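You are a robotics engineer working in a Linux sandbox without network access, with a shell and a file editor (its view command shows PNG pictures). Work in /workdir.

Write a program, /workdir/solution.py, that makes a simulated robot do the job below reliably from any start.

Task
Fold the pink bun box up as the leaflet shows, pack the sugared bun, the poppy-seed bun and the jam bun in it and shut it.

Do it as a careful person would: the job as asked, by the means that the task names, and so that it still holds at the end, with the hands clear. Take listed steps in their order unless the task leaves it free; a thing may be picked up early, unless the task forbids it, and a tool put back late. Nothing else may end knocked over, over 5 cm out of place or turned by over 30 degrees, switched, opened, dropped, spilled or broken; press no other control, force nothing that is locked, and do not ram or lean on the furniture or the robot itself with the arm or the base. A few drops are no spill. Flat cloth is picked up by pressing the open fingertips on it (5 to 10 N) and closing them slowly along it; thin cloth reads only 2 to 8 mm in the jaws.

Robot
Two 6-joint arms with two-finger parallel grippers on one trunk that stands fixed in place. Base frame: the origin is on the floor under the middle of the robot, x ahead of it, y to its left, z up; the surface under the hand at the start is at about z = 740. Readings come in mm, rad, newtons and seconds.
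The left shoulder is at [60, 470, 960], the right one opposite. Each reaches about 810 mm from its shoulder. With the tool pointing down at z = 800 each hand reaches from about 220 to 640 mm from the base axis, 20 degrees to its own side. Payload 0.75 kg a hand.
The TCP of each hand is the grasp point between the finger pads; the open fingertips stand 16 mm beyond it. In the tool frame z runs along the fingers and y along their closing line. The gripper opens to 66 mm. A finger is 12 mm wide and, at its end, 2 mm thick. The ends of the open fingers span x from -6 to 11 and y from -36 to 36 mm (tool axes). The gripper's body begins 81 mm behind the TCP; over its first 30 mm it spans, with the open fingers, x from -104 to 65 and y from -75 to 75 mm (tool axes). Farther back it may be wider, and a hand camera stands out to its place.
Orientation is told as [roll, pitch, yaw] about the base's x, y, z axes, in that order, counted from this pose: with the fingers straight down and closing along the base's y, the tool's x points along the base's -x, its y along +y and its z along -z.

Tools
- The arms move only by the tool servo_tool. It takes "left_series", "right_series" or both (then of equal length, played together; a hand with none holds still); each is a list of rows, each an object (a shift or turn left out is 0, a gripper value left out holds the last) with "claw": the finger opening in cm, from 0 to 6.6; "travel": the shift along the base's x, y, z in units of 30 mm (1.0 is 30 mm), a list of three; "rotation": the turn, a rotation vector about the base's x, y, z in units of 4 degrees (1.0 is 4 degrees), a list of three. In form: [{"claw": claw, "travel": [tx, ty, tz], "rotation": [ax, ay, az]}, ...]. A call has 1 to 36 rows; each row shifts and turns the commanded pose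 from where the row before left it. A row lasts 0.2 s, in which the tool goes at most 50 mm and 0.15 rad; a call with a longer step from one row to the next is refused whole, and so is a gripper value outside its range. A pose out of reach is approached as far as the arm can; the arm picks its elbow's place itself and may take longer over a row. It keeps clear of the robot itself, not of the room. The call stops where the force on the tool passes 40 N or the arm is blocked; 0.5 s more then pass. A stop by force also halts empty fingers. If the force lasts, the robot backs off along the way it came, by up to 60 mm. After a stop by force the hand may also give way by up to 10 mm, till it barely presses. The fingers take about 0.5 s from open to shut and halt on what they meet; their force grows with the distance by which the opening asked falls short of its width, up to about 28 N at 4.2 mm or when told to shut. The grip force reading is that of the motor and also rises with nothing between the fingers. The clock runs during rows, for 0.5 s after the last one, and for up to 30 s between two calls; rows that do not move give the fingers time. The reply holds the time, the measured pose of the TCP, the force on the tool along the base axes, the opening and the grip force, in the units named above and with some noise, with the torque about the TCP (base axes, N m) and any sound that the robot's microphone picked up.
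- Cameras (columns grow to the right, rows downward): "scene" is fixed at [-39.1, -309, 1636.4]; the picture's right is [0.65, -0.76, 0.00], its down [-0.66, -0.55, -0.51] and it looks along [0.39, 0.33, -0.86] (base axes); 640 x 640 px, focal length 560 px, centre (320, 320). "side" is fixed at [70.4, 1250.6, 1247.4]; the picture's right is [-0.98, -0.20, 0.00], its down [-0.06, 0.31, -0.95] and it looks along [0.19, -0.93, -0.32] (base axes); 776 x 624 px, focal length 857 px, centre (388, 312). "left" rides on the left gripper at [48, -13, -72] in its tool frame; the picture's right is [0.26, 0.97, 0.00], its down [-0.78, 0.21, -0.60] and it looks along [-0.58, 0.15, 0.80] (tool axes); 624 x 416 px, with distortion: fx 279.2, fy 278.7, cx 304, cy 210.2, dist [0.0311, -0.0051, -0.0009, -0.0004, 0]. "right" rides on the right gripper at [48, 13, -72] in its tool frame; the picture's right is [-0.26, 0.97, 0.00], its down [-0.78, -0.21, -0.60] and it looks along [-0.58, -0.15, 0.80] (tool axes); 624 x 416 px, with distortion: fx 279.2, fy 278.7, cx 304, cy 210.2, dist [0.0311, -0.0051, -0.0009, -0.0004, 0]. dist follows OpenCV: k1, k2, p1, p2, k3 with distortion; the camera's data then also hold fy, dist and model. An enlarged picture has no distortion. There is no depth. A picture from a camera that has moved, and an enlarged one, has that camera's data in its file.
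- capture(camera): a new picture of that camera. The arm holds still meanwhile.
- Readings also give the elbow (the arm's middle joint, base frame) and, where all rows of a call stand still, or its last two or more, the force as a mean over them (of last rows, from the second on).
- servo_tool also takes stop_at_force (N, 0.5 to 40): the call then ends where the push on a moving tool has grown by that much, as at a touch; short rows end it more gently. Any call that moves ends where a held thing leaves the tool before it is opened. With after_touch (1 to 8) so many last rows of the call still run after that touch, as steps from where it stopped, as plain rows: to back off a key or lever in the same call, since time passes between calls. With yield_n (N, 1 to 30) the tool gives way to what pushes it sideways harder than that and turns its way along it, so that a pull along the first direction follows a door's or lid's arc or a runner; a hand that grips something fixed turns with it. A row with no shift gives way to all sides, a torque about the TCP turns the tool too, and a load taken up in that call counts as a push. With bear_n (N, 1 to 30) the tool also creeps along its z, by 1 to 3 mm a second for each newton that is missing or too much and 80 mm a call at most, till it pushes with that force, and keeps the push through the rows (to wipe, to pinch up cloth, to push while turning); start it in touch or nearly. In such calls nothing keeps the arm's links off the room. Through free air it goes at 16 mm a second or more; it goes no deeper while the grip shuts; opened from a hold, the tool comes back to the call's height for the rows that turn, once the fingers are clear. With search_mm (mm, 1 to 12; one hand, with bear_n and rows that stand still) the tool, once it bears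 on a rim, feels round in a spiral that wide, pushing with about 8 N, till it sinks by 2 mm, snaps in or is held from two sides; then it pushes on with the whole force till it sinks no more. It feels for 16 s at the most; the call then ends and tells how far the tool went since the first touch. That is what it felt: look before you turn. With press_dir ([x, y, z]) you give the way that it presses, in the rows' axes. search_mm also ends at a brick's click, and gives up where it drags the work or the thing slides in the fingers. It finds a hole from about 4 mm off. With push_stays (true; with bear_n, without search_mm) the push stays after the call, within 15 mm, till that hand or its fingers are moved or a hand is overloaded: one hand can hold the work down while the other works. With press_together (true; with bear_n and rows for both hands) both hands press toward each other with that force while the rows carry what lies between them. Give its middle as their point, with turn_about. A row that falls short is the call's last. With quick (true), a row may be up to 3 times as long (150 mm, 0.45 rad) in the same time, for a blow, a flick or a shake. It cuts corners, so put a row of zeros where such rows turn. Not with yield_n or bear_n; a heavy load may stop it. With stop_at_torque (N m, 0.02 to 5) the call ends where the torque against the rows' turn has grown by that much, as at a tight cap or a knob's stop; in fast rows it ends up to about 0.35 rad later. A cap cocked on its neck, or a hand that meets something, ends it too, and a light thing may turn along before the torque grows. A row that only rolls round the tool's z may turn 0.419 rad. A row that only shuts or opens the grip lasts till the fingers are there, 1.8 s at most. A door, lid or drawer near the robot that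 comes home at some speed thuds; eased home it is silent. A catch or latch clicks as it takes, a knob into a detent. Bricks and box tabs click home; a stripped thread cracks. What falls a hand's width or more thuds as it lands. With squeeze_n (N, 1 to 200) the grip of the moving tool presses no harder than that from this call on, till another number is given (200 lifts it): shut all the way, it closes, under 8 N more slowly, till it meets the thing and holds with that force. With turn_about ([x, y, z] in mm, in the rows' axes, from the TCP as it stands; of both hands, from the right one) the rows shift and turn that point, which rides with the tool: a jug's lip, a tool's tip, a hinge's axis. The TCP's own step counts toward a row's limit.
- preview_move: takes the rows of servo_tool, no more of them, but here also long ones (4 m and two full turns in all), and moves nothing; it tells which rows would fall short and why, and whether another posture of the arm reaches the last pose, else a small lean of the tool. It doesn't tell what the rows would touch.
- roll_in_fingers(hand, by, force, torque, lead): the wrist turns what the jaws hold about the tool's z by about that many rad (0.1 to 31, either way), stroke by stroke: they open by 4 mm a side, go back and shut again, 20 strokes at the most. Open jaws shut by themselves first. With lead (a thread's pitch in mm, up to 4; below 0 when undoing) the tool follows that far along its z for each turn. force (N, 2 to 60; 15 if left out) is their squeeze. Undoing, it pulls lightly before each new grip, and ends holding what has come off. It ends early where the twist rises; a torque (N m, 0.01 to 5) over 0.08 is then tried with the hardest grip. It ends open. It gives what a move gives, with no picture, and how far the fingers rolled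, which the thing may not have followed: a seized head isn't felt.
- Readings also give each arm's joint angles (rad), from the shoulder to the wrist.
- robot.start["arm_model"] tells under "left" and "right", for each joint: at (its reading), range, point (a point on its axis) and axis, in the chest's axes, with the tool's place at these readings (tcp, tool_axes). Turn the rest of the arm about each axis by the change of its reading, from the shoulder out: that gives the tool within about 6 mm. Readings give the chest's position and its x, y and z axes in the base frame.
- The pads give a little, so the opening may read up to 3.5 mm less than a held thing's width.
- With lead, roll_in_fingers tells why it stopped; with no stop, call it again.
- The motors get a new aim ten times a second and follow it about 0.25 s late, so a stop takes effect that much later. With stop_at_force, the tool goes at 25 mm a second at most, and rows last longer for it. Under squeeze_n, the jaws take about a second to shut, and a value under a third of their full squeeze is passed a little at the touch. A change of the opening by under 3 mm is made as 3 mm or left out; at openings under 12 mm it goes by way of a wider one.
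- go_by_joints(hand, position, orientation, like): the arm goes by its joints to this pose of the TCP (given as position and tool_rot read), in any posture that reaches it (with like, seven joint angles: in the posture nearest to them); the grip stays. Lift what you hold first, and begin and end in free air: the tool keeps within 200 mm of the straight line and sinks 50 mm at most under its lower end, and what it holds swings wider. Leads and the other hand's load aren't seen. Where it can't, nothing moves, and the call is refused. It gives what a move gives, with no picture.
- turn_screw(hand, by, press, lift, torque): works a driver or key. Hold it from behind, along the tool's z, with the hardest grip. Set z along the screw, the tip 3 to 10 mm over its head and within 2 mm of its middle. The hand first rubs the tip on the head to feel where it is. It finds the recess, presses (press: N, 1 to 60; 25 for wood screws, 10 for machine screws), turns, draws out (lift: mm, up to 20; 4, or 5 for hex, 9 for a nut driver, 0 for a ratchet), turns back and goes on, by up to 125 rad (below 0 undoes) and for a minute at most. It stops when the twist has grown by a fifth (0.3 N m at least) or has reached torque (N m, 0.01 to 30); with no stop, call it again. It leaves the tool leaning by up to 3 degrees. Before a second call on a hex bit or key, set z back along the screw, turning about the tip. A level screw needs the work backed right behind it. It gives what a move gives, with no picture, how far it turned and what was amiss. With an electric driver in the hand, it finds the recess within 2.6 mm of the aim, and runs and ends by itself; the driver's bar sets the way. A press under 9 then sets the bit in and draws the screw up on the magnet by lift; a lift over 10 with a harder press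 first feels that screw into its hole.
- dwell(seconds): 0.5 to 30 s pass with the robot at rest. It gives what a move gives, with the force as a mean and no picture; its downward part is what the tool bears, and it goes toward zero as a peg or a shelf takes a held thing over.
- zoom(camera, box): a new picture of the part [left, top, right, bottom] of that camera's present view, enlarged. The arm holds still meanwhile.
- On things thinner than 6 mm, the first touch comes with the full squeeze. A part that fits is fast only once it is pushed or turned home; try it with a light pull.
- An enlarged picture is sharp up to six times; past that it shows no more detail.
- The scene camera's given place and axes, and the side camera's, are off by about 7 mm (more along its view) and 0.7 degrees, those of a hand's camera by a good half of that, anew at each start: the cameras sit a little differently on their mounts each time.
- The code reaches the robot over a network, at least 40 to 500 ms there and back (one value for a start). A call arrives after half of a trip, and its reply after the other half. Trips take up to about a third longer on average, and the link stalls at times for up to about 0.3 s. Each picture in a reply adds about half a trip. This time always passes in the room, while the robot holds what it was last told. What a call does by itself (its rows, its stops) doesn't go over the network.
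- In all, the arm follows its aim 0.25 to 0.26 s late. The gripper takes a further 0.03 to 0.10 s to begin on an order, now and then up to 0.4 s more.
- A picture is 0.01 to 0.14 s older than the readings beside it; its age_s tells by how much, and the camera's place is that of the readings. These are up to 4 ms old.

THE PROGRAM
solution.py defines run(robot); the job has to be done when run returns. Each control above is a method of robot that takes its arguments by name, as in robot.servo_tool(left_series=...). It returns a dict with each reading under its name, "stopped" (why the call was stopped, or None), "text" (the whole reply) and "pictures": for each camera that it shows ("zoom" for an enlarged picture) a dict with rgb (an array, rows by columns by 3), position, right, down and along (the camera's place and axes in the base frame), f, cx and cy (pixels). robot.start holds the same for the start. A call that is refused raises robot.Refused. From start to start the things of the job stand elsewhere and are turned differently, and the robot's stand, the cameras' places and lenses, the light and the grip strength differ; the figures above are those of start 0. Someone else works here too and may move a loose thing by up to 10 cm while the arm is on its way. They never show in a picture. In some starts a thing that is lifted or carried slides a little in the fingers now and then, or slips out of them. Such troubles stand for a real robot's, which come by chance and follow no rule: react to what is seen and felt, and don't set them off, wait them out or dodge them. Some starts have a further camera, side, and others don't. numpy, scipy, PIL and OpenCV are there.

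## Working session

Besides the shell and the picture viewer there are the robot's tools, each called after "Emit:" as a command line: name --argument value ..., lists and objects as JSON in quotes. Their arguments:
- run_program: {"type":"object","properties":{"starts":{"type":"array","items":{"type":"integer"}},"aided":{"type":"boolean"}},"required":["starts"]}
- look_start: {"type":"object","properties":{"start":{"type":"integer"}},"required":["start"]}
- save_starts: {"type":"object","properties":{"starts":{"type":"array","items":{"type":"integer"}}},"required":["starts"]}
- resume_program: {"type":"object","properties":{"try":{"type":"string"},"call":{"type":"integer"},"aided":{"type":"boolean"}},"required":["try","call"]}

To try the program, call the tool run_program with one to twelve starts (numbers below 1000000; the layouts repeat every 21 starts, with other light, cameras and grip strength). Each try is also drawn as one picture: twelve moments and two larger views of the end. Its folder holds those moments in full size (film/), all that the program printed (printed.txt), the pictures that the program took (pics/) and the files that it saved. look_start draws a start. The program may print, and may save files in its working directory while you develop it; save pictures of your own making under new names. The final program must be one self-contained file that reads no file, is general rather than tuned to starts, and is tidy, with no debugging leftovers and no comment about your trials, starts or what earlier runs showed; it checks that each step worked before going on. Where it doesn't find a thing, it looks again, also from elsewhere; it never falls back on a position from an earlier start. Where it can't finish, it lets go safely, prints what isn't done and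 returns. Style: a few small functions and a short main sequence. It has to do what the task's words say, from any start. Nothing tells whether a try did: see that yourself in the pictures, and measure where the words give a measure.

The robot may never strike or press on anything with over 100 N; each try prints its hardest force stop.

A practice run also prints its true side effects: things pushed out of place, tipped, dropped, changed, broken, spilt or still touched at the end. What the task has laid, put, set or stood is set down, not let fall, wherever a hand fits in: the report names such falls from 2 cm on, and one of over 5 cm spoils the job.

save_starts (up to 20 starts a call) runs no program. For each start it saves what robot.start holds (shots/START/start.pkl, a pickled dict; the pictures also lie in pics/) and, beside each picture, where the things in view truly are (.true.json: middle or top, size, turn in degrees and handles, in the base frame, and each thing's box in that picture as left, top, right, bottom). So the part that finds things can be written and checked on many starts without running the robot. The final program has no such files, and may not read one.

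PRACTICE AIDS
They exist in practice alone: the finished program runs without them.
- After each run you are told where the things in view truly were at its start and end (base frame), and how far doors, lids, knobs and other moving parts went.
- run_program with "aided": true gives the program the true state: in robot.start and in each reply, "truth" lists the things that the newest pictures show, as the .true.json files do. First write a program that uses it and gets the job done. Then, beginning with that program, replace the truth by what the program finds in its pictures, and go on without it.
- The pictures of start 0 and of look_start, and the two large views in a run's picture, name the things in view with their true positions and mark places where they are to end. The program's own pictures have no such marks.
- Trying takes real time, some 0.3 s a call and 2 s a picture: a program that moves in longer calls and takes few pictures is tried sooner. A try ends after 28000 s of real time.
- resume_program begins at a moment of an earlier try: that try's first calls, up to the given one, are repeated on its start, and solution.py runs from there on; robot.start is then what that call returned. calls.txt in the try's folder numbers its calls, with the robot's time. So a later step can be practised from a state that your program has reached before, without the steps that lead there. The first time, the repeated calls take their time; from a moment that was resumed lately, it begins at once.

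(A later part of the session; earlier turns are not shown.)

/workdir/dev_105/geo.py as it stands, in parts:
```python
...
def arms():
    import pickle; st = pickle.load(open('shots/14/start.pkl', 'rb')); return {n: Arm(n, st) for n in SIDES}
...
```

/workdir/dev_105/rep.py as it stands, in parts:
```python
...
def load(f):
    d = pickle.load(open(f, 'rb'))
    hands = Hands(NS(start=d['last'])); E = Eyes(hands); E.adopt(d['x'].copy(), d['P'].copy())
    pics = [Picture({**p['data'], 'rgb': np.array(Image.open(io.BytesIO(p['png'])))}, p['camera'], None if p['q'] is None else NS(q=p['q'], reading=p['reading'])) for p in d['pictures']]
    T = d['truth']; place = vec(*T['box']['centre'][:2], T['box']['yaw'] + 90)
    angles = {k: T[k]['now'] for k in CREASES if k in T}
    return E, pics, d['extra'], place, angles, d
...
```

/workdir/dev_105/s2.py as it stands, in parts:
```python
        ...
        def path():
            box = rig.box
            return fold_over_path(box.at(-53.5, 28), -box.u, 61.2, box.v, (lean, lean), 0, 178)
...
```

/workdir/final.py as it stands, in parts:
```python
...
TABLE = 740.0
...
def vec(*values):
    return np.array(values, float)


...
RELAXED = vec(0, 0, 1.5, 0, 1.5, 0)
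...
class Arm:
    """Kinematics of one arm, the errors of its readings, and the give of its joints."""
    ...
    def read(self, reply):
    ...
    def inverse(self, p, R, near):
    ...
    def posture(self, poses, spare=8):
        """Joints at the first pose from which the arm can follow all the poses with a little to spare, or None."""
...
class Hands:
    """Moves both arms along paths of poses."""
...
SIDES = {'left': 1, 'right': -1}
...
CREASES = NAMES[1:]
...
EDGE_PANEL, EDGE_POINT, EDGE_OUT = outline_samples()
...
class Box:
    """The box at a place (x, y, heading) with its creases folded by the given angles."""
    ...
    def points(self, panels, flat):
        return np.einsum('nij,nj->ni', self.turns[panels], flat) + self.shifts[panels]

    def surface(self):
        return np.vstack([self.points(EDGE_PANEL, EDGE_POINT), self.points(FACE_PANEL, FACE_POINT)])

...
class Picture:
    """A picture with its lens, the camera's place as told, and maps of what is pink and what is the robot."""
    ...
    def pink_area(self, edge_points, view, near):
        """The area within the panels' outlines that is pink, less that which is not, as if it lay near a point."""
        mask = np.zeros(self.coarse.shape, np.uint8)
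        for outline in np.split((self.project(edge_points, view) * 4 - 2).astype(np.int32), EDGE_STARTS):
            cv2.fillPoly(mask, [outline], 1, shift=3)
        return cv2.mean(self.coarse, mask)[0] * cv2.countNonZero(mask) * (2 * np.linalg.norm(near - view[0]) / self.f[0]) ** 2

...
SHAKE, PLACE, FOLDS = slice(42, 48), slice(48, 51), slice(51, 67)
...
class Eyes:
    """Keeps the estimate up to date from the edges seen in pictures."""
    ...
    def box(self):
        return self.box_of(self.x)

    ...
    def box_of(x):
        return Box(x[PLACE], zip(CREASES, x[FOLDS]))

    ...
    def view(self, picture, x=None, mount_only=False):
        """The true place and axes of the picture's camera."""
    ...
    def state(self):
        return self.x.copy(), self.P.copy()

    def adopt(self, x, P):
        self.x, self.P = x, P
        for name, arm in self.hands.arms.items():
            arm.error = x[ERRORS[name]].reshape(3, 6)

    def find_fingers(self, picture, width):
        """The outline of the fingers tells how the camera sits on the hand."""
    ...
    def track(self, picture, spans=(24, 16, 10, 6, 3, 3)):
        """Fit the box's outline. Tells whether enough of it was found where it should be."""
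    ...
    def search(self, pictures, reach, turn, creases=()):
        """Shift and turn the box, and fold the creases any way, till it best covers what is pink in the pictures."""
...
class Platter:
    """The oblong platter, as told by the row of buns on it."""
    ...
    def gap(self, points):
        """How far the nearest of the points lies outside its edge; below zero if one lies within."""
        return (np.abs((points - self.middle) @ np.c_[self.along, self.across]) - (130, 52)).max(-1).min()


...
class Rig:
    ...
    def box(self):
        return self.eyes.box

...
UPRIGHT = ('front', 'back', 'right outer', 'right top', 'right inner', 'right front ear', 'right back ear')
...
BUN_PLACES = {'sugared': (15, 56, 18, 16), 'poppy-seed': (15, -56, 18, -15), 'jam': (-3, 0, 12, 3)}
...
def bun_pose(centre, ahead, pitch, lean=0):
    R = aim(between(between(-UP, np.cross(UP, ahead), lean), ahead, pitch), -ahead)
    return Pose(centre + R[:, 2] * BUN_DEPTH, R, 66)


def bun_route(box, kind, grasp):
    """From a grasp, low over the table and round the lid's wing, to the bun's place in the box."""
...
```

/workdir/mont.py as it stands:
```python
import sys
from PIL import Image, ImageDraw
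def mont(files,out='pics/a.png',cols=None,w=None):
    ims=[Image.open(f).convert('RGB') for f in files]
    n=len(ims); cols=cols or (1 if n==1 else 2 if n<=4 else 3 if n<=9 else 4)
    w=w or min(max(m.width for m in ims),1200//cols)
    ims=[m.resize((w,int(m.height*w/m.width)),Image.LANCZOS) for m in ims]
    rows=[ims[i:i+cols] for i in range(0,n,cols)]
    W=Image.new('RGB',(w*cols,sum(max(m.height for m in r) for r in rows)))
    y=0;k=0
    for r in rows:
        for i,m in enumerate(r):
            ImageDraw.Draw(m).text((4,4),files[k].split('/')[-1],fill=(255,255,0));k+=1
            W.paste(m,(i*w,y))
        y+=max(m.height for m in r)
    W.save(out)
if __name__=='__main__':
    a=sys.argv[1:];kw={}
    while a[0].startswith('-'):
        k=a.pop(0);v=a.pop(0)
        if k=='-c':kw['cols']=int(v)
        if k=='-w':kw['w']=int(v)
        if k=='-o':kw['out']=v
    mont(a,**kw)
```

```bash
cd /workdir; cat > dev/sv.py <<'E'
exec(open('/workdir/dev/rep.py').read())
import json, os, time
S0 = pickle.load(open('/workdir/shots/219/start.pkl', 'rb'))
def mount(name):
    a = Arm(name, S0); c = S0['pictures'][name]; C = np.array([c['right'], c['down'], c['along']]).T
    return a.reading[1].T @ (np.array(c['position']) - a.reading[0]), a.reading[1].T @ C
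MOUNT = {n: mount(n) for n in SIDES}
TRUE = {}
for d in glob.glob('/workdir/shots/*'):
    f = d + '/pics/000_scene.true.json'
    if os.path.exists(f):
        T = json.load(open(f)); T = T if isinstance(T, list) else T.get('things', T)
        for t in T:
            if t['name'] == 'pink bun box': TRUE[int(d.split('/')[-1]) % 21] = vec(*t['centre'][:2], t['yaw'] + 90)
def cases():
    out = {}
    for d in sorted(glob.glob('/workdir/runs/*_start*'), key=lambda d: int(d.split('/')[-1].split('_')[0])):
        if all(os.path.exists(f'{d}/pics/{n}.png') for n in ('006_left', '007_right', '008_scene')): out[int(d.split('start')[-1])] = d
    return out
def survey_pics(d):
    hands = Hands(NS(start=S0)); E = Eyes(hands); pics = []
    for n in ('006_left', '007_right', '008_scene'):
        data = json.load(open(f'{d}/pics/{n}.json')); data['rgb'] = np.array(Image.open(f'{d}/pics/{n}.png').convert('RGB')); cam = n[4:]; arm = None
        if cam in SIDES:
            C = np.array([data['right'], data['down'], data['along']]).T; U, _, V = np.linalg.svd(C @ MOUNT[cam][1].T); R = U @ V
            p = np.array(data['position']) - R @ MOUNT[cam][0]
            arm = NS(q=hands.arms[cam].inverse(p, R, RELAXED), reading=(p, R))
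        pics.append(Picture(data, cam, arm))
    ok = [E.find_fingers(p, 66) for p in pics[:2]]
    return E, pics, ok
def cover(E, pics, place):
    b = Box(place, E.box.angles); P = b.points(EDGE_PANEL, EDGE_POINT)
    return [p.pink_area(P, E.view(p), vec(380, 150, TABLE)) for p in pics]
E
cat > /tmp/a.py <<'E'
exec(open('/workdir/dev/sv.py').read())
C = cases(); print(len(C), sorted(C))
E, pics, ok = survey_pics(C[219]); print(ok)
print(np.array(cover(E, pics, TRUE[9])))
t=time.time(); E.search(pics, 256, 64); print(time.time()-t, E.box.place, np.array(cover(E, pics, E.box.place)))
E
python3 /tmp/a.py
```

```text
93 [2, 3, 8, 10, 11, 17, 19, 105, 106, 108, 109, 115, 116, 124, 129, 132, 133, 135, 138, 139, 141, 144, 145, 148, 151, 154, 156, 159, 160, 163, 164, 170, 171, 172, 173, 174, 175, 176, 177, 178, 179, 180, 181, 184, 185, 186, 187, 188, 189, 190, 191, 192, 193, 194, 195, 196, 197, 198, 199, 200, 201, 202, 203, 204, 206, 207, 210, 211, 212, 213, 214, 215, 216, 218, 219, 220, 221, 222, 300, 301, 302, 303, 304, 305, 306, 308, 309, 310, 311, 312, 317, 318, 320]
[True, True]
[80198. 65023. 14714.]
1.3207828998565674 [361.  61.  62.] [81206. 62428.  7235.]
```

```bash
cd /workdir; cat > /tmp/a.py <<'E'
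exec(open('/workdir/dev/sv.py').read())
C = cases(); keys = sorted(C)[int(sys.argv[1])::2]
for n in keys:
    E, pics, ok = survey_pics(C[n]); T = TRUE.get(n % 21); s0 = E.state(); res = []
    for h in (-60, -30, 0, 30, 60):
        E.adopt(s0[0].copy(), s0[1].copy()); E.x[PLACE] = 380, 150, h
        E.search(pics, 256, 20); res.append((sum(cover(E, pics, E.box.place)), E.box.place, E.state()))
    res.sort(key=lambda r: -r[0]); E.adopt(*res[0][2]); tr = [int(E.track(p)) for p in pics]
    far = [r for r in res if abs(r[1][2] - res[0][1][2]) > 25]
    print(n, n % 21, ok, 'search', res[0][1] - T if T is not None else res[0][1], 'rival %.2f' % (far[0][0] / res[0][0]), tr, E.box.place - T if T is not None else '', flush=True)
E
(OMP_NUM_THREADS=1 python3 /tmp/a.py 0 > /tmp/o0 2>&1 & OMP_NUM_THREADS=1 python3 /tmp/a.py 1 > /tmp/o1 2>&1; wait); cat /tmp/o0 /tmp/o1 | sort -k2n | sed 's/\[True, True\] search//' | awk '{$1=$1};1'
```

```text
105 0 [ 1. 2. -0.] rival 0.85 [1, 1, 1] [ 5. 2. -0.]
189 0 [ 5. 13. -1.] rival 0.90 [1, 1, 1] [ 9. 9. -0.]
210 0 [-4. 13. -0.] rival 0.88 [1, 1, 1] [ 4. 8. -0.]
106 1 [-4. -3. 0.] rival 0.88 [1, 1, 1] [-2. -0. -1.]
148 1 [-2. -9. 2.] rival 0.86 [1, 1, 1] [-2. -4. -0.]
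190 1 [ 1. -16. 3.] rival 0.89 [1, 1, 1] [ 1. -11. 0.]
211 1 [ -4. -13. 2.] rival 0.91 [1, 1, 1] [-1. -6. -0.]
170 2 [ 3. -6. -1.] rival 0.88 [1, 1, 1] [ 1. -5. -0.]
191 2 [ 4. -6. -1.] rival 0.90 [1, 1, 1] [ 2. -4. -0.]
2 2 [ 13. -12. -0.] rival 0.88 [1, 1, 1] [ 8. -8. 0.]
212 2 [-0. -5. -1.] rival 0.85 [1, 1, 1] [-1. -6. -0.]
317 2 [ 3. -8. -1.] rival 0.87 [1, 1, 1] [ 2. -6. -0.]
108 3 [-5. 5. 1.] rival 0.78 [1, 1, 1] [-1. 3. -0.]
129 3 [-3. 1. 3.] rival 0.77 [1, 1, 1] [1. 1. 0.]
171 3 [2. 2. 4.] rival 0.80 [1, 1, 1] [ 5. -1. -0.]
192 3 [-9. 3. 0.] rival 0.80 [1, 1, 1] [-4. -0. 0.]
213 3 [3. 0. 5.] rival 0.80 [1, 1, 1] [ 4. -2. -0.]
3 3 [-9. -2. -0.] rival 0.76 [1, 1, 1] [-2. -1. -0.]
318 3 [-10. 3. 0.] rival 0.76 [1, 1, 1] [-4. 1. 0.]
109 4 [-3. 4. 2.] rival 0.89 [1, 1, 1] [-4. 4. 0.]
151 4 [8. 4. 0.] rival 0.88 [1, 1, 1] [3. 2. 0.]
172 4 [-3. -8. 2.] rival 0.91 [1, 1, 1] [-4. -4. 1.]
193 4 [10. 7. -0.] rival 0.90 [1, 1, 1] [3. 5. 0.]
214 4 [7. 5. 1.] rival 0.91 [1, 1, 1] [ 1. 3. -0.]
173 5 [ 10. -19. -2.] rival 0.92 [1, 1, 1] [ 5. -13. 0.]
194 5 [ 4. -14. -2.] rival 0.91 [1, 1, 1] [ 2. -9. -0.]
215 5 [ 3. -15. -1.] rival 0.90 [1, 1, 1] [ 1. -9. -0.]
320 5 [ 3. -18. -1.] rival 0.91 [1, 1, 1] [ -0. -10. -0.]
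132 6 [12. 8. -1.] rival 0.82 [1, 1, 1] [1. 1. 1.]
174 6 [18. 6. -2.] rival 0.88 [1, 1, 1] [ 4. -2. 1.]
195 6 [12. 7. -1.] rival 0.86 [1, 1, 1] [ 1. -0. 0.]
216 6 [ 7. 11. 1.] rival 0.85 [1, 1, 1] [-2. 1. 1.]
300 6 [11. 8. -0.] rival 0.79 [1, 1, 1] [1. 2. 1.]
133 7 [12. 3. 1.] rival 0.87 [1, 1, 1] [5. 1. 0.]
154 7 [11. 6. 1.] rival 0.85 [1, 1, 1] [ 4. -0. -1.]
175 7 [12. 6. 0.] rival 0.87 [1, 1, 1] [ 5. 2. -0.]
196 7 [11. 6. 0.] rival 0.84 [1, 1, 1] [ 4. 0. -1.]
301 7 [12. 9. 0.] rival 0.87 [1, 1, 1] [ 3. 1. -0.]
176 8 [-25. -11. -2.] rival 0.79 [1, 0, 1] [-9. -5. -0.]
197 8 [-6. -4. 0.] rival 0.78 [1, 0, 1] [ 1. -4. -0.]
218 8 [-25. -6. -2.] rival 0.82 [1, 0, 1] [-8. -3. 0.]
302 8 [15. 4. -0.] rival 0.83 [1, 0, 1] [14. 7. 0.]
8 8 [-28. -7. -2.] rival -0.17 [1, 0, 1] [-10. -3. 0.]
135 9 [13. 7. -5.] rival 0.91 [1, 1, 1] [ 4. 0. -0.]
156 9 [12. 9. -5.] rival 0.91 [1, 1, 1] [ 3. 6. -0.]
177 9 [12. 11. -6.] rival 0.92 [1, 1, 1] [ 3. 4. -0.]
198 9 [16. -1. -3.] rival 0.87 [1, 1, 1] [ 7. -2. -0.]
219 9 [19. 2. -3.] rival 0.91 [1, 1, 1] [ 8. -1. -0.]
303 9 [13. -5. -3.] rival 0.89 [1, 1, 1] [ 5. -6. -0.]
10 10 [-9. -0. 1.] rival 0.87 [1, 1, 1] [-5. 1. -0.]
115 10 [ 6. -3. -2.] rival 0.86 [1, 1, 1] [ 3. -4. -0.]
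178 10 [-1. 19. -0.] rival 0.86 [1, 1, 1] [-0. 11. -0.]
199 10 [ 9. 11. -2.] rival 0.86 [1, 1, 1] [5. 5. 0.]
220 10 [ 2. -4. 0.] rival 0.92 [1, 1, 1] [-1. -2. -0.]
304 10 [ -8. -12. 2.] rival 0.87 [1, 1, 1] [-5. -6. 0.]
11 11 [20. 9. -4.] rival 0.78 [1, 0, 1] [11. 4. -0.]
116 11 [21. 13. -4.] rival 0.76 [1, 1, 1] [11. 3. -0.]
179 11 [11. 6. -1.] rival 0.75 [1, 1, 1] [5. 2. 0.]
200 11 [21. 13. -4.] rival 0.78 [1, 1, 1] [11. 4. -0.]
221 11 [22. 13. -4.] rival 0.74 [1, 1, 1] [12. 2. -1.]
305 11 [23. 14. -4.] rival 0.75 [1, 1, 1] [12. 6. -0.]
138 12 [-2. -4. -0.] rival 0.93 [1, 1, 1] [-2. -4. 0.]
159 12 [ 2. -4. -1.] rival 0.92 [1, 1, 1] [ 1. -2. 0.]
180 12 [-0. -4. -1.] rival 0.86 [1, 1, 1] [-1. -3. 1.]
201 12 [ 3. -0. -2.] rival 0.92 [1, 1, 1] [ 1. 2. -0.]
222 12 [-3. -4. -1.] rival 0.88 [1, 1, 1] [-3. -1. -0.]
306 12 [-2. -5. -1.] rival 0.89 [1, 1, 1] [-1. -3. 0.]
139 13 [ 1. -5. 1.] rival 0.86 [1, 1, 1] [ 0. -3. 0.]
160 13 [-6. 0. 1.] rival 0.84 [1, 1, 1] [-4. -1. 0.]
181 13 [-4. -5. -0.] rival 0.89 [1, 1, 1] [-3. -3. 0.]
202 13 [-2. 0. 1.] rival 0.88 [1, 1, 1] [-2. -0. 0.]
203 14 [-1. -6. -2.] rival 0.83 [1, 1, 1] [-2. -6. -0.]
308 14 [ 1. -4. -2.] rival 0.83 [1, 1, 1] [-1. -3. 0.]
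141 15 [ -2. -14. 1.] rival 0.87 [1, 1, 1] [ 0. -8. -1.]
204 15 [ -4. -13. 2.] rival 0.89 [1, 1, 1] [-1. -7. -0.]
309 15 [ 1. -18. 1.] rival 0.88 [1, 1, 1] [ 0. -10. -1.]
163 16 [ 4. -7. -1.] rival 0.75 [1, 1, 1] [ 6. -0. -1.]
184 16 [-2. -5. -0.] rival 0.75 [1, 1, 1] [ 4. -0. -1.]
310 16 [ -3. -11. -0.] rival 0.77 [1, 1, 1] [ 3. -4. -1.]
164 17 [-4. -3. 1.] rival 0.78 [1, 1, 1] [-0. -0. 0.]
17 17 [-5. -5. 1.] rival 0.77 [1, 1, 1] [-1. -2. -0.]
185 17 [-6. -3. 0.] rival 0.81 [1, 1, 1] [-1. -2. 0.]
206 17 [-7. -3. 1.] rival 0.82 [1, 1, 1] [-3. -2. 0.]
311 17 [-8. -7. 1.] rival 0.78 [1, 1, 1] [-1. -2. 0.]
144 18 [-5. 2. 3.] rival 0.88 [1, 1, 1] [-3. -1. 1.]
186 18 [-4. 5. 3.] rival 0.85 [1, 1, 1] [-1. 2. 1.]
207 18 [-7. -0. 4.] rival 0.88 [1, 1, 1] [-3. -1. 1.]
312 18 [-6. 4. 2.] rival 0.88 [1, 1, 1] [-3. 0. 1.]
124 19 [-4. 12. 1.] rival 0.77 [1, 1, 1] [-7. 5. -0.]
145 19 [0. 3. 1.] rival 0.76 [1, 1, 1] [-5. 1. 0.]
187 19 [ 6. 8. -2.] rival 0.79 [1, 1, 1] [-1. 3. 0.]
19 19 [5. 0. 0.] rival 0.75 [1, 1, 1] [-1. 0. 0.]
188 20 [ 3. -3. 4.] rival 0.88 [1, 1, 1] [ 4. -5. 0.]
```

```bash
cd /workdir; cut -c1-190 runs/107_start211/log.txt | tail -32; ls runs/107_start211; grep -h "^OK 0" runs/*_start{1,22,43,64,85,106,127,148,169,190,211}/log.txt 2>/dev/null| sed 's/.*|//' | head
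```

```text
PLAN {np.int64(1), np.int64(13)} {np.str_('sugared'): 0.5106724863760509}
OK 0 c=44 t=69 [366. 112. 741.] 21 t0  | err[-3. -1.  0.]  [353. 176.   0.] [341.  58.   0.]
  FAULT moved 1 76 [363. 111.  21.] -> [386. 149.  15.] [388. 149. 741.] 15 t0
   80 look<locate<approach<drag left False 21 / 206 s97 err[-25. -38.   6.] 
  STOP 226 row 4 (left hand): the held thing left the tool; the commanded pose is now the  [ 2. -1. -0.] [ 0. -0.  0.]
  STOP 288 row 5 (left hand): the held thing left the tool; the commanded pose is now the  [-2.  1.  0.] [-1. -0.  1.]
OK 1 c=299 t=570 [376. 192. 741.] 1 t0 front?=13 lbe?=28 rbe?=18 ri?=16 | err[-16. -21.  -0.] 
OK 2 c=326 t=636 [377. 194. 741.] 0 t0 front?=89 lbe?=28 lfe?=-13 rbe?=18 rfe?=-13 ri?=16 | err[-15. -22.   0.] 
OK 3 c=374 t=727 [375. 217. 741.] 0 t0 front?=89 lbe?=95 lfe?=-13 rbe?=18 rfe?=-13 ri?=16 | err[-15. -22.  -0.] 
OK 4 c=404 t=790 [377. 216. 741.] 0 t0 front?=89 lbe?=95 lfe?=-13 rbe?=93 rfe?=-13 ri?=16 | err[-16. -20.  -1.] 
OK 5 c=436 t=849 [377. 217. 741.] 0 t0 front?=89 lbe?=95 lfe?=-13 rbe?=93 rfe?=88 ri?=16 | err[-14. -20.   0.] 
OK 6 c=474 t=936 [381. 216. 741.] 1 t0 front?=89 lbe?=95 lfe?=-12 rbe?=93 rfe?=88 ro?=40 rt?=7 ri?=92 | err[-17. -19.  -0.] 
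  TEXT 1031.2 heard: click, click
   524 look<check<lock_wall<close_side scene False 20 / 20 s0 err[-16. -19.   1.] 
OK 7 c=534 t=1066 [392. 213. 741.] -3 t0 front?=89 back?=85 lbe?=88 lfe?=-12 rbe?=89 rfe?=90 ro?=90 rt?=92 ri?=88 | err[-16. -19.   1.] 
OK 8 c=594 t=1177 [356.  81. 741.] 0 t0 front?=91 back?=86 lbe?=88 lfe?=89 rbe?=90 rfe?=90 ro?=90 rt?=92 ri?=88 | err[-14. -24.  -1.] 
   601 look<locate<approach<take_wall right False 21 / 69 s13 err[-14. -24.  -1.] 
OK 9 c=705 t=1402 [358.  77. 741.] -1 t0 front?=91 back?=86 lbe?=88 lfe?=89 lo?=40 lt?=11 li?=92 rbe?=90 rfe?=90 ro?=90 rt?=92 ri?=88 | err[-16. -23.  -1.] 
  TEXT 1480.7 heard: click, click
OK 10 c=758 t=1514 [357.  76. 741.] -2 t0 front?=91 back?=89 lbe?=90 lfe?=90 lo?=90 lt?=87 li?=93 rbe?=90 rfe?=90 ro?=90 rt?=92 ri?=88 | err[-15. -19.   0.] 
  TROUBLE 761 first_in_reach<choose_grasp<pack_bun the right hand cannot reach its work | [357.  76. 741.] -2 t0 front=91 back=89 lbe?=90 lfe?=90 lo?=90 lt?=87 li?=93 rbe=90 rfe=90 ro=90 rt=
   SEARCH<review 782 1s [338.  57.  -2.] err[-19. -19.   0.] 
  TROUBLE 785 first_in_reach<choose_grasp<pack_bun the right hand cannot reach its work | [357.  76. 741.] -2 t0 front=91 back=89 lbe?=90 lfe?=90 lo?=90 lt?=87 li?=93 rbe=90 rfe=90 ro=90 rt=
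   SEARCH<review 806 1s [341.  56.  -2.] err[-16. -20.   0.] 
  TROUBLE 809 first_in_reach<choose_grasp<pack_bun the right hand cannot reach its work | [357.  76. 741.] -2 t0 front=91 back=89 lbe?=90 lfe?=90 lo?=90 lt?=87 li?=93 rbe=90 rfe=90 ro=90 rt=
   SEARCH<review 830 1s [341.  56.  -2.] err[-16. -20.   0.] 
  TROUBLE 833 first_in_reach<choose_grasp<pack_bun the right hand cannot reach its work | [357.  76. 741.] -2 t0 front=91 back=89 lbe?=90 lfe?=90 lo?=90 lt?=87 li?=93 rbe=90 rfe=90 ro=90 rt=
   SEARCH<review 852 1s [341.  55.  -2.] err[-16. -21.   0.] 
  TROUBLE 855 first_in_reach<choose_grasp<pack_bun the right hand cannot reach its work | [357.  76. 741.] -2 t0 front=91 back=89 lbe?=90 lfe?=90 lo?=90 lt?=87 li?=93 rbe=90 rfe=90 ro=90 rt=
FAILED 11 pack the sugared bun
calls.txt
ck_0.pkl
ck_1.pkl
ck_10.pkl
ck_2.pkl
ck_3.pkl
ck_4.pkl
ck_5.pkl
ck_6.pkl
ck_7.pkl
ck_8.pkl
ck_9.pkl
d01_review.pkl
d02_review.pkl
d03_review.pkl
d04_review.pkl
film
film.png
log.txt
pics
printed.txt
solution.py
trace.txt
v01_80left.png
v02_524scene.png
v03_601right.png
v04_trouble.png
v05_trouble.png
v06_trouble.png
 err[-2.  4.  0.]  [353. 176.   0.] [341.  58.   0.]
 err[-1. -2.  0.]  [353. 176.   0.] [345.  50.   0.]
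 err[-3. -1.  0.]  [353. 176.   0.] [341.  58.   0.]
```

```bash
cd /workdir; grep -n "look<\|SEARCH\|FAULT\|TROUBLE" runs/107_start211/trace.txt | sed -n 14,45p | cut -c1-150; for r in runs/107_*; do echo $r $(grep "^OK" $r/log.txt | tail -1 | sed 's/.*|//'); grep "FAULT moved" $r/log.txt | cut -c1-80; done
```

```text
31:   37 look<look<look_around<survey right True 200 / 202 s8 err[-3. -1.  0.] 
38:   49 look<locate<approach<drag left True 163 / 176 s40 err[-3. -0.  0.] 
44:   57 look<locate<approach<drag right True 191 / 247 s65 err[-3. -0.  0.] 
54:   67 look<locate<drag left True 198 / 200 s1 err[-2.  0.  0.] 
55:   68 look<locate<drag right True 201 / 250 s59 err[-2. -0.  0.] 
60:  FAULT moved 1 76 [363. 111.  21.] -> [386. 149.  15.] [388. 149. 741.] 15 t0
62:   80 look<locate<approach<drag left False 21 / 206 s97 err[-25. -38.   6.] 
63:   81 look<locate<approach<drag scene True 376 / 376 s15 err[-19. -27.   0.] 
65:   85 look<locate<approach<drag right True 193 / 235 s43 err[-16. -23.  -0.] 
77:   97 look<locate<drag<arrange left True 169 / 171 s1 err[-15. -20.  -0.] 
78:   98 look<locate<drag<arrange right True 206 / 274 s70 err[-16. -21.  -0.] 
85:   111 look<locate<approach<drag left True 163 / 165 s4 err[-15. -21.  -0.] 
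90:   118 look<locate<approach<drag right True 187 / 251 s70 err[-15. -21.  -0.] 
98:   126 look<locate<drag<arrange left True 178 / 183 s2 err[-15. -22.  -0.] 
99:   127 look<locate<drag<arrange right True 206 / 266 s62 err[-15. -22.  -0.] 
108:   142 look<locate<approach<drag left True 166 / 168 s3 err[-15. -22.  -0.] 
111:   147 look<locate<approach<drag right True 188 / 249 s66 err[-15. -22.  -0.] 
121:   157 look<locate<drag<arrange left True 180 / 184 s1 err[-15. -21.   0.] 
122:   158 look<locate<drag<arrange right True 210 / 265 s65 err[-16. -21.   0.] 
132:   174 look<locate<approach<pinch_up left True 137 / 163 s9 err[-15. -22.   0.] 
145:   188 look<locate<pinch_up<lift_edges left True 185 / 187 s7 err[-16. -24.   0.] 
152:   196 look<locate<approach<pinch_up left True 121 / 123 s1 err[-15. -23.   0.] 
164:   209 look<locate<pinch_up<lift_edges left True 140 / 141 s3 err[-15. -23.  -0.] 
171:   217 look<locate<approach<pinch_up left True 122 / 124 s1 err[-15. -23.  -0.] 
183:   229 look<locate<pinch_up<lift_edges left True 151 / 154 s6 err[-15. -23.   0.] 
187:   234 look<locate<approach<pinch_up left True 97 / 102 s1 err[-15. -22.   0.] 
198:   246 look<locate<pinch_up<lift_edges left True 100 / 100 s0 err[-15. -21.   0.] 
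203:   252 look<locate<approach<pinch_up left True 100 / 100 s1 err[-15. -21.   0.] 
212:   262 look<locate<pinch_up<lift_edges left True 99 / 99 s1 err[-15. -21.   0.] 
215:   266 look<locate<approach<pinch_up left True 106 / 107 s1 err[-15. -21.   0.] 
224:   276 look<locate<pinch_up<lift_edges left True 119 / 122 s1 err[-16. -21.  -1.] 
227:   280 look<locate<approach<pinch_up left True 111 / 115 s2 err[-16. -21.  -0.] 
runs/107_start210 err[ 6. 3. -0.]
  FAULT moved 9 557 [341.  55.  -1.] -> [341. 123.   8.] [333. 121. 741.] 9 t0 
  FAULT moved 14 889 [343.  55.  -0.] -> [380. 135.  -2.] [372. 132. 741.] -2 t0
runs/107_start211 err[-15. -19. 0.]
  FAULT moved 1 76 [363. 111.  21.] -> [386. 149.  15.] [388. 149. 741.] 15 t0
runs/107_start212 err[-2. 3. -0.]
  FAULT moved 7 419 [366. 188.   1.] -> [422. 113.  -9.] [419. 110. 741.] -8 t0
  FAULT moved 10 684 [347.  47.  -1.] -> [355. 123.   7.] [354. 121. 741.] 7 t0 
runs/107_start213 err[-4. 1. -0.]
  FAULT moved 2 238 [368. 230.  -3.] -> [341. 268.  -5.] [344. 268. 741.] -5 t0
  FAULT moved 12 861 [336.  66.   0.] -> [416. 121.  -7.] [418. 120. 741.] -6 t0
runs/107_start214 err[-3. 1. -0.]
  FAULT moved 6 479 [366. 198.  -0.] -> [410. 228.   1.] [413. 228. 741.] 1 t0 
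  FAULT moved 12 900 [349.  49.   1.] -> [404. 112.  -3.] [405. 111. 741.] -3 t0
runs/107_start215 err[2. 0. 0.]
  FAULT moved 6 459 [365. 201.   0.] -> [314. 216.  10.] [316. 216. 741.] 10 t0
  FAULT moved 9 713 [342.  59.  -0.] -> [420.  54.   3.] [417.  54. 741.] 2 t0 
runs/107_start216 err[-6. 3. 0.]
  FAULT moved 2 245 [361. 187.  -5.] -> [409. 207.   3.] [413. 205. 741.] 3 t0 
  FAULT moved 7 523 [365. 197.   1.] -> [394. 235.  -3.] [400. 233. 741.] -3 t0
runs/107_start218 err[-2. -3. 0.]
  FAULT moved 12 823 [338.  66.  -0.] -> [405. 110.  -1.] [405. 112. 741.] -2 t0
  FAULT moved 13 949 [339.  66.   0.] -> [384.  78.   2.] [384.  80. 741.] 1 t0 
runs/107_start219
runs/107_start220 err[ 0. -1. -0.]
  FAULT moved 1 70 [320. 189. -22.] -> [361. 240. -19.] [361. 239. 741.] -19 t
  FAULT moved 6 527 [363. 201.   0.] -> [378. 148.   1.] [378. 148. 741.] 1 t0 
runs/107_start221 err[ 3. -3. -0.]
  FAULT moved 2 260 [357. 224.  -2.] -> [391. 273. -11.] [387. 276. 741.] -10 t
  FAULT moved 3 381 [364. 216.  -4.] -> [339. 280. -13.] [337. 284. 741.] -12 t
runs/107_start222 err[-0. -0. 0.]
  FAULT moved 11 662 [350.  50.   1.] -> [351. 103.  -2.] [350. 102. 741.] -2 t0
  FAULT moved 13 809 [345.  51.  -0.] -> [388. 100.   7.] [388.  98. 741.] 7 t0 
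```

```bash
cd /workdir; for r in runs/10[23]_* runs/107_*; do grep -h "look<locate.* scene" $r/trace.txt | awk '{print $2,$4}' ; done | sort | uniq -c | sort -rn | head; ls -d runs/10[23]_* runs/107_* | wc -l; cat > /tmp/a.py <<'E'
exec(open('/workdir/dev/rep.py').read())
S0 = pickle.load(open('/workdir/shots/219/start.pkl', 'rb'))
arm = Arm('right', S0)
angles = {c: 90 * (c not in ('lid', 'tuck', 'left wing', 'right wing')) for c in CREASES}
grasp = bun_pose(vec(385, -184, 762), vec(1, 0, 0), 18)
for kind in BUN_PLACES:
    print(kind)
    for y in range(40, 100, 6):
        row = []
        for x in range(325, 375, 6):
            path = bun_route(Box((x, y, 0), angles), kind, grasp)
            row.append(max([s for s in range(-1, 40, 1) if s < 0 or arm.posture(path, s) is not None][-1:]))
        print(y, ' '.join(f'{r:3d}' for r in row))
E
python3 /tmp/a.py
```

```text
     45 look<locate<approach<take_wall True
     12 look<locate<approach<crease_inner True
     10 look<locate<deliver<pack_bun True
      9 look<locate<deliver<deliver True
      8 look<locate<approach<lead_tuck_in True
      7 look<locate<approach<sweep_over True
      5 look<locate<drag<arrange True
      5 look<locate<approach<raise_back True
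      4 look<locate<deliver<deliver False
      4 look<locate<approach<take_wall False
36
sugared
40  39  37  34  32  29  27  24  22  19
46  33  31  29  27  24  22  19  17  14
52  28  26  24  21  19  16  14  11   9
58  23  20  18  16  13  11   9   6   4
64  17  15  13  10   8   6   3   1  -1
70  12  10   7   5   3   0  -1  -1  -1
76   6   4   2   0  -1  -1  -1  -1  -1
82   1  -1  -1  -1  -1  -1  -1  -1  -1
88  -1  -1  -1  -1  -1  -1  -1  -1  -1
94  -1  -1  -1  -1  -1  -1  -1  -1  -1
poppy-seed
40  39  39  39  38  36  33  31  28  25
46  39  38  35  33  31  28  25  23  20
52  35  32  30  28  25  23  20  18  15
58  29  27  25  22  20  17  15  12  10
64  24  21  19  17  14  12   9   7   4
70  18  16  14  11   9   6   4   1  -1
76  13  10   8   6   3   1  -1  -1  -1
82   7   5   3   0  -1  -1  -1  -1  -1
88   1  -1  -1  -1  -1  -1  -1  -1  -1
94  -1  -1  -1  -1  -1  -1  -1  -1  -1
jam
40  39  39  39  39  39  39  36  34  31
46  39  39  39  39  36  34  31  29  26
52  39  38  36  33  31  28  26  23  21
58  35  33  30  28  26  23  21  18  15
64  30  27  25  23  20  18  15  13  10
70  24  22  20  17  15  12  10   7   5
76  19  16  14  12   9   7   4   2  -1
82  13  11   9   6   4   1  -1  -1  -1
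88   8   5   3   1  -1  -1  -1  -1  -1
94   2   0  -1  -1  -1  -1  -1  -1  -1
```

```bash
cd /workdir; cat > /tmp/a.py <<'E'
exec(open('/workdir/dev/rep.py').read())
import re
S0 = pickle.load(open('/workdir/shots/219/start.pkl', 'rb'))
grasp = bun_pose(vec(385, -184, 762), vec(1, 0, 0), 18)
rows = []
for f in glob.glob('/workdir/runs/*/ck_10.pkl'):
    d = f.split('/')[-2]; run, n = int(d.split('_')[0]), int(d.split('start')[-1])
    if run < 95: continue
    try: s = pickle.load(open(f, 'rb'))
    except Exception as e: continue
    if 'packing_place' not in s['rig']: continue
    arm = Arm('right', S0); arm.error = s['arms']['right']['error']; P = Platter.__new__(Platter); vars(P).update(s['platter'])
    box = Eyes.box_of(s['eyes']['x']); pp = s['rig']['packing_place']
    def margin(place): 
        path = bun_route(Box(place, box.angles), 'sugared', grasp); return max(k for k in range(-1, 40) if k < 0 or arm.posture(path, k) is not None)
    A = {c: 90 * (c in UPRIGHT) for c in CREASES}
    rows.append((n % 21, d, pp[:2], margin(pp), box.place - pp, margin(box.place), vec(*[P.gap(Box(p, A).surface()) for p in [(345, 50, 0), (341, 58, 0), (338, 66, 0)]])))
for r in sorted(rows, key=lambda r: r[3])[:24]: print(*r)
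print(len(rows))
E
python3 /tmp/a.py
```

```text
1 107_start211 [341.  58.] -1 [ 1. -1. -2.] -1 [33. 40. 48.]
8 107_start218 [338.  66.] 9 [-7. -1. -4.] 12 [ 3. 12. 20.]
3 107_start213 [338.  66.] 9 [8. 5. 1.] 2 [-48. -42. -35.]
3 098_start171 [338.  66.] 9 [ 3. -2. -1.] 10 [-46. -40. -33.]
8 103_start197 [338.  66.] 9 [-2.  4. -4.] 6 [ 2. 11. 19.]
3 102_start192 [338.  66.] 10 [ 3. -0.  1.] 9 [-46. -40. -33.]
8 098_start176 [338.  66.] 10 [ 2.  0. -1.] 9 [ 2. 11. 19.]
7 098_start175 [338.  66.] 10 [7. 0. 2.] 7 [26. 33. 39.]
17 102_start185 [338.  66.] 10 [ 2. -1. -2.] 10 [-40. -34. -26.]
11 098_start179 [338.  66.] 10 [ 4.  1. -0.] 8 [20. 23. 25.]
11 107_start221 [338.  66.] 11 [-6.  2. -5.] 11 [23. 26. 28.]
7 096_start154 [338.  66.] 11 [ 6. -2. -2.] 10 [26. 33. 39.]
5 107_start215 [341.  58.] 11 [ 4. -3.  1.] 13 [29. 38. 46.]
7 103_start196 [338.  66.] 12 [ 4.  1. -2.] 10 [24. 30. 37.]
11 103_start200 [338.  66.] 12 [ 1.  1. -1.] 11 [22. 25. 27.]
17 103_start206 [338.  66.] 12 [-1. -4. -1.] 16 [-37. -34. -31.]
5 098_start173 [341.  58.] 13 [5. 0. 1.] 11 [27. 35. 44.]
5 103_start194 [341.  58.] 13 [ 2. -2. -2.] 13 [29. 38. 46.]
2 102_start191 [345.  50.] 19 [-10.  10. -10.] 13 [107. 116. 124.]
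0 107_start210 [341.  58.] 19 [ 2. -4. -0.] 22 [31. 39. 47.]
9 098_start177 [345.  50.] 20 [5. 2. 1.] 16 [ 85.  93. 101.]
1 102_start190 [345.  50.] 20 [ 3. -2. -2.] 20 [34. 41. 49.]
15 102_start183 [341.  58.] 20 [ 1.  0. -1.] 19 [31. 40. 49.]
2 107_start212 [345.  50.] 20 [5. 2. 2.] 17 [106. 115. 124.]
48
```

```bash
cd /workdir; python3 - <<'E'
import glob, numpy as np
from PIL import Image
rows=[]
for f in glob.glob('shots/*/pics/000_*.png'):
    if f.endswith('side.png'): continue
    a=np.array(Image.open(f).convert('RGB')).astype(float); g=a.mean(2)
    rows.append((np.percentile(g,10), np.percentile(g,50), np.percentile(g,99), f))
rows.sort(reverse=True)
print(len(rows))
for cam in ('left','right','scene'):
    for r in [r for r in rows if cam in r[3]][:4]: print('%.0f %.0f %.0f %s'%r)
    for r in sorted([r for r in rows if cam in r[3]], key=lambda r:r[2])[:2]: print('   dark %.0f %.0f %.0f %s'%r)
E
python3 mont.py -c 3 shots/16/pics/000_left.png shots/16/pics/000_right.png shots/16/pics/000_scene.png shots/37/pics/000_left.png shots/37/pics/000_right.png shots/37/pics/000_scene.png
```

```text
192
42 182 255 shots/4/pics/000_left.png
40 177 247 shots/58/pics/000_left.png
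40 180 246 shots/5/pics/000_left.png
39 187 255 shots/38/pics/000_left.png
   dark 24 117 171 shots/11/pics/000_left.png
   dark 25 131 192 shots/100/pics/000_left.png
87 253 255 shots/16/pics/000_right.png
45 196 255 shots/58/pics/000_right.png
40 189 255 shots/43/pics/000_right.png
39 164 255 shots/27/pics/000_right.png
   dark 22 113 193 shots/1/pics/000_right.png
   dark 25 124 195 shots/3/pics/000_right.png
66 144 246 shots/37/pics/000_scene.png
62 154 225 shots/27/pics/000_scene.png
62 163 253 shots/16/pics/000_scene.png
61 163 229 shots/32/pics/000_scene.png
   dark 46 112 177 shots/1/pics/000_scene.png
   dark 42 98 184 shots/11/pics/000_scene.png
```

View /workdir/pics/a.png

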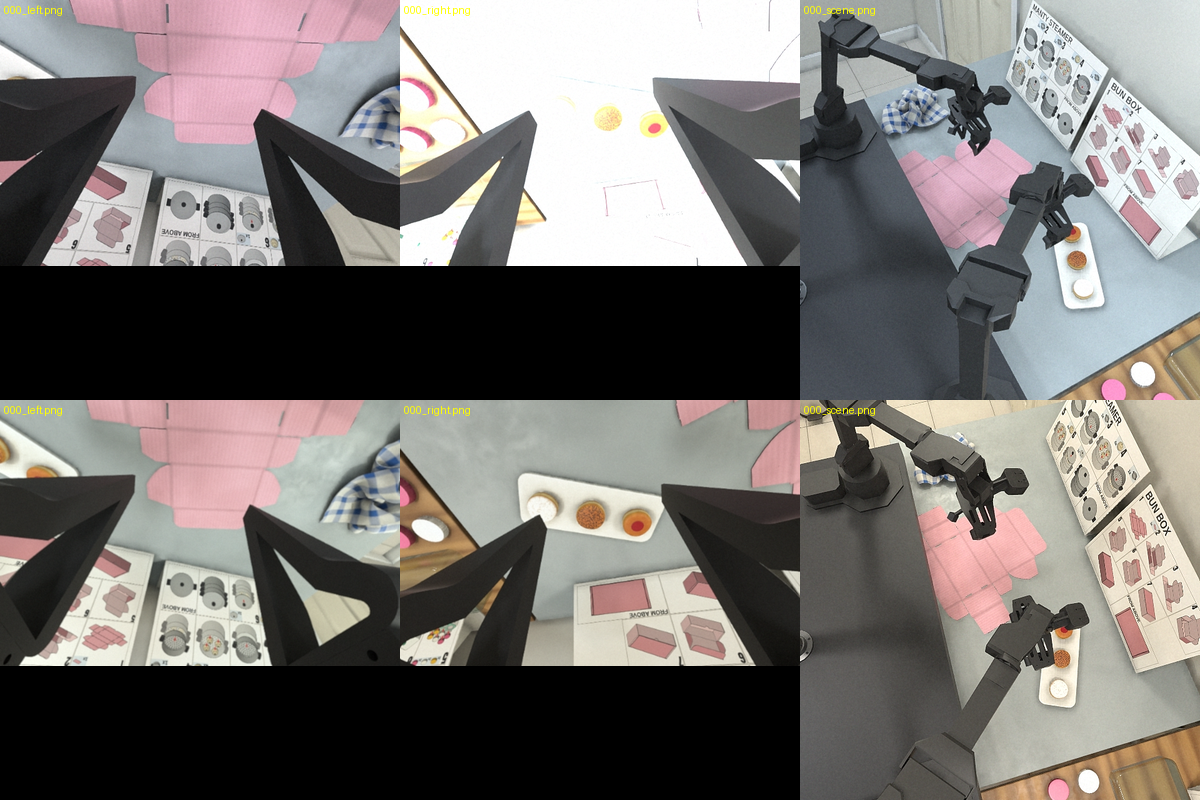

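```bash
cd /workdir; ls -d runs/*_start16; for d in runs/*_start16; do ls $d/pics | grep -c png; done; python3 - <<'E'
import glob, numpy as np
from PIL import Image
for f in sorted(glob.glob('runs/*_start16/pics/*_right.png'))[:20]:
    g=np.array(Image.open(f).convert('RGB')).mean(2); print(f, np.percentile(g,[10,50,90]).round())
rows=[]; seen=set()
for d in glob.glob('runs/*_start*'):
    n=int(d.split('start')[-1].split('_')[0])
    for cam in ('left','right'):
        f=f'{d}/pics/000_{cam}.png'
        if (n,cam) in seen: continue
        try: g=np.array(Image.open(f).convert('RGB')).mean(2)
        except Exception: continue
        seen.add((n,cam)); rows.append(((g>250).mean().round(2), n, cam))
print(len(rows), sorted(rows)[::-1][:8])
E
```

```text
runs/085_start16
52
runs/085_start16/pics/000_right.png [ 87. 253. 255.]
runs/085_start16/pics/007_right.png [ 87. 253. 255.]
runs/085_start16/pics/008_right.png [ 86. 253. 255.]
runs/085_start16/pics/009_right.png [ 84. 253. 255.]
runs/085_start16/pics/030_right.png [ 74. 254. 255.]
runs/085_start16/pics/031_right.png [ 80. 254. 255.]
runs/085_start16/pics/032_right.png [ 76. 254. 255.]
runs/085_start16/pics/034_right.png [ 81. 253. 255.]
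runs/085_start16/pics/035_right.png [ 81. 253. 255.]
runs/085_start16/pics/036_right.png [ 84. 254. 255.]
runs/085_start16/pics/039_right.png [ 76. 254. 255.]
runs/085_start16/pics/040_right.png [ 74. 254. 255.]
runs/085_start16/pics/041_right.png [ 78. 254. 255.]
runs/085_start16/pics/043_right.png [ 75. 253. 255.]
runs/085_start16/pics/044_right.png [ 80. 253. 255.]
runs/085_start16/pics/045_right.png [ 78. 253. 255.]
runs/085_start16/pics/048_right.png [ 82. 254. 255.]
runs/085_start16/pics/049_right.png [ 85. 254. 255.]
runs/085_start16/pics/050_right.png [ 83. 254. 255.]
runs/085_start16/pics/061_right.png [ 87. 253. 255.]
226 [(np.float64(0.64), 16, 'right'), (np.float64(0.08), 200, 'right'), (np.float64(0.07), 197, 'right'), (np.float64(0.06), 182, 'left'), (np.float64(0.05), 215, 'left'), (np.float64(0.05), 148, 'left'), (np.float64(0.04), 133, 'left'), (np.float64(0.04), 12, 'right')]
```

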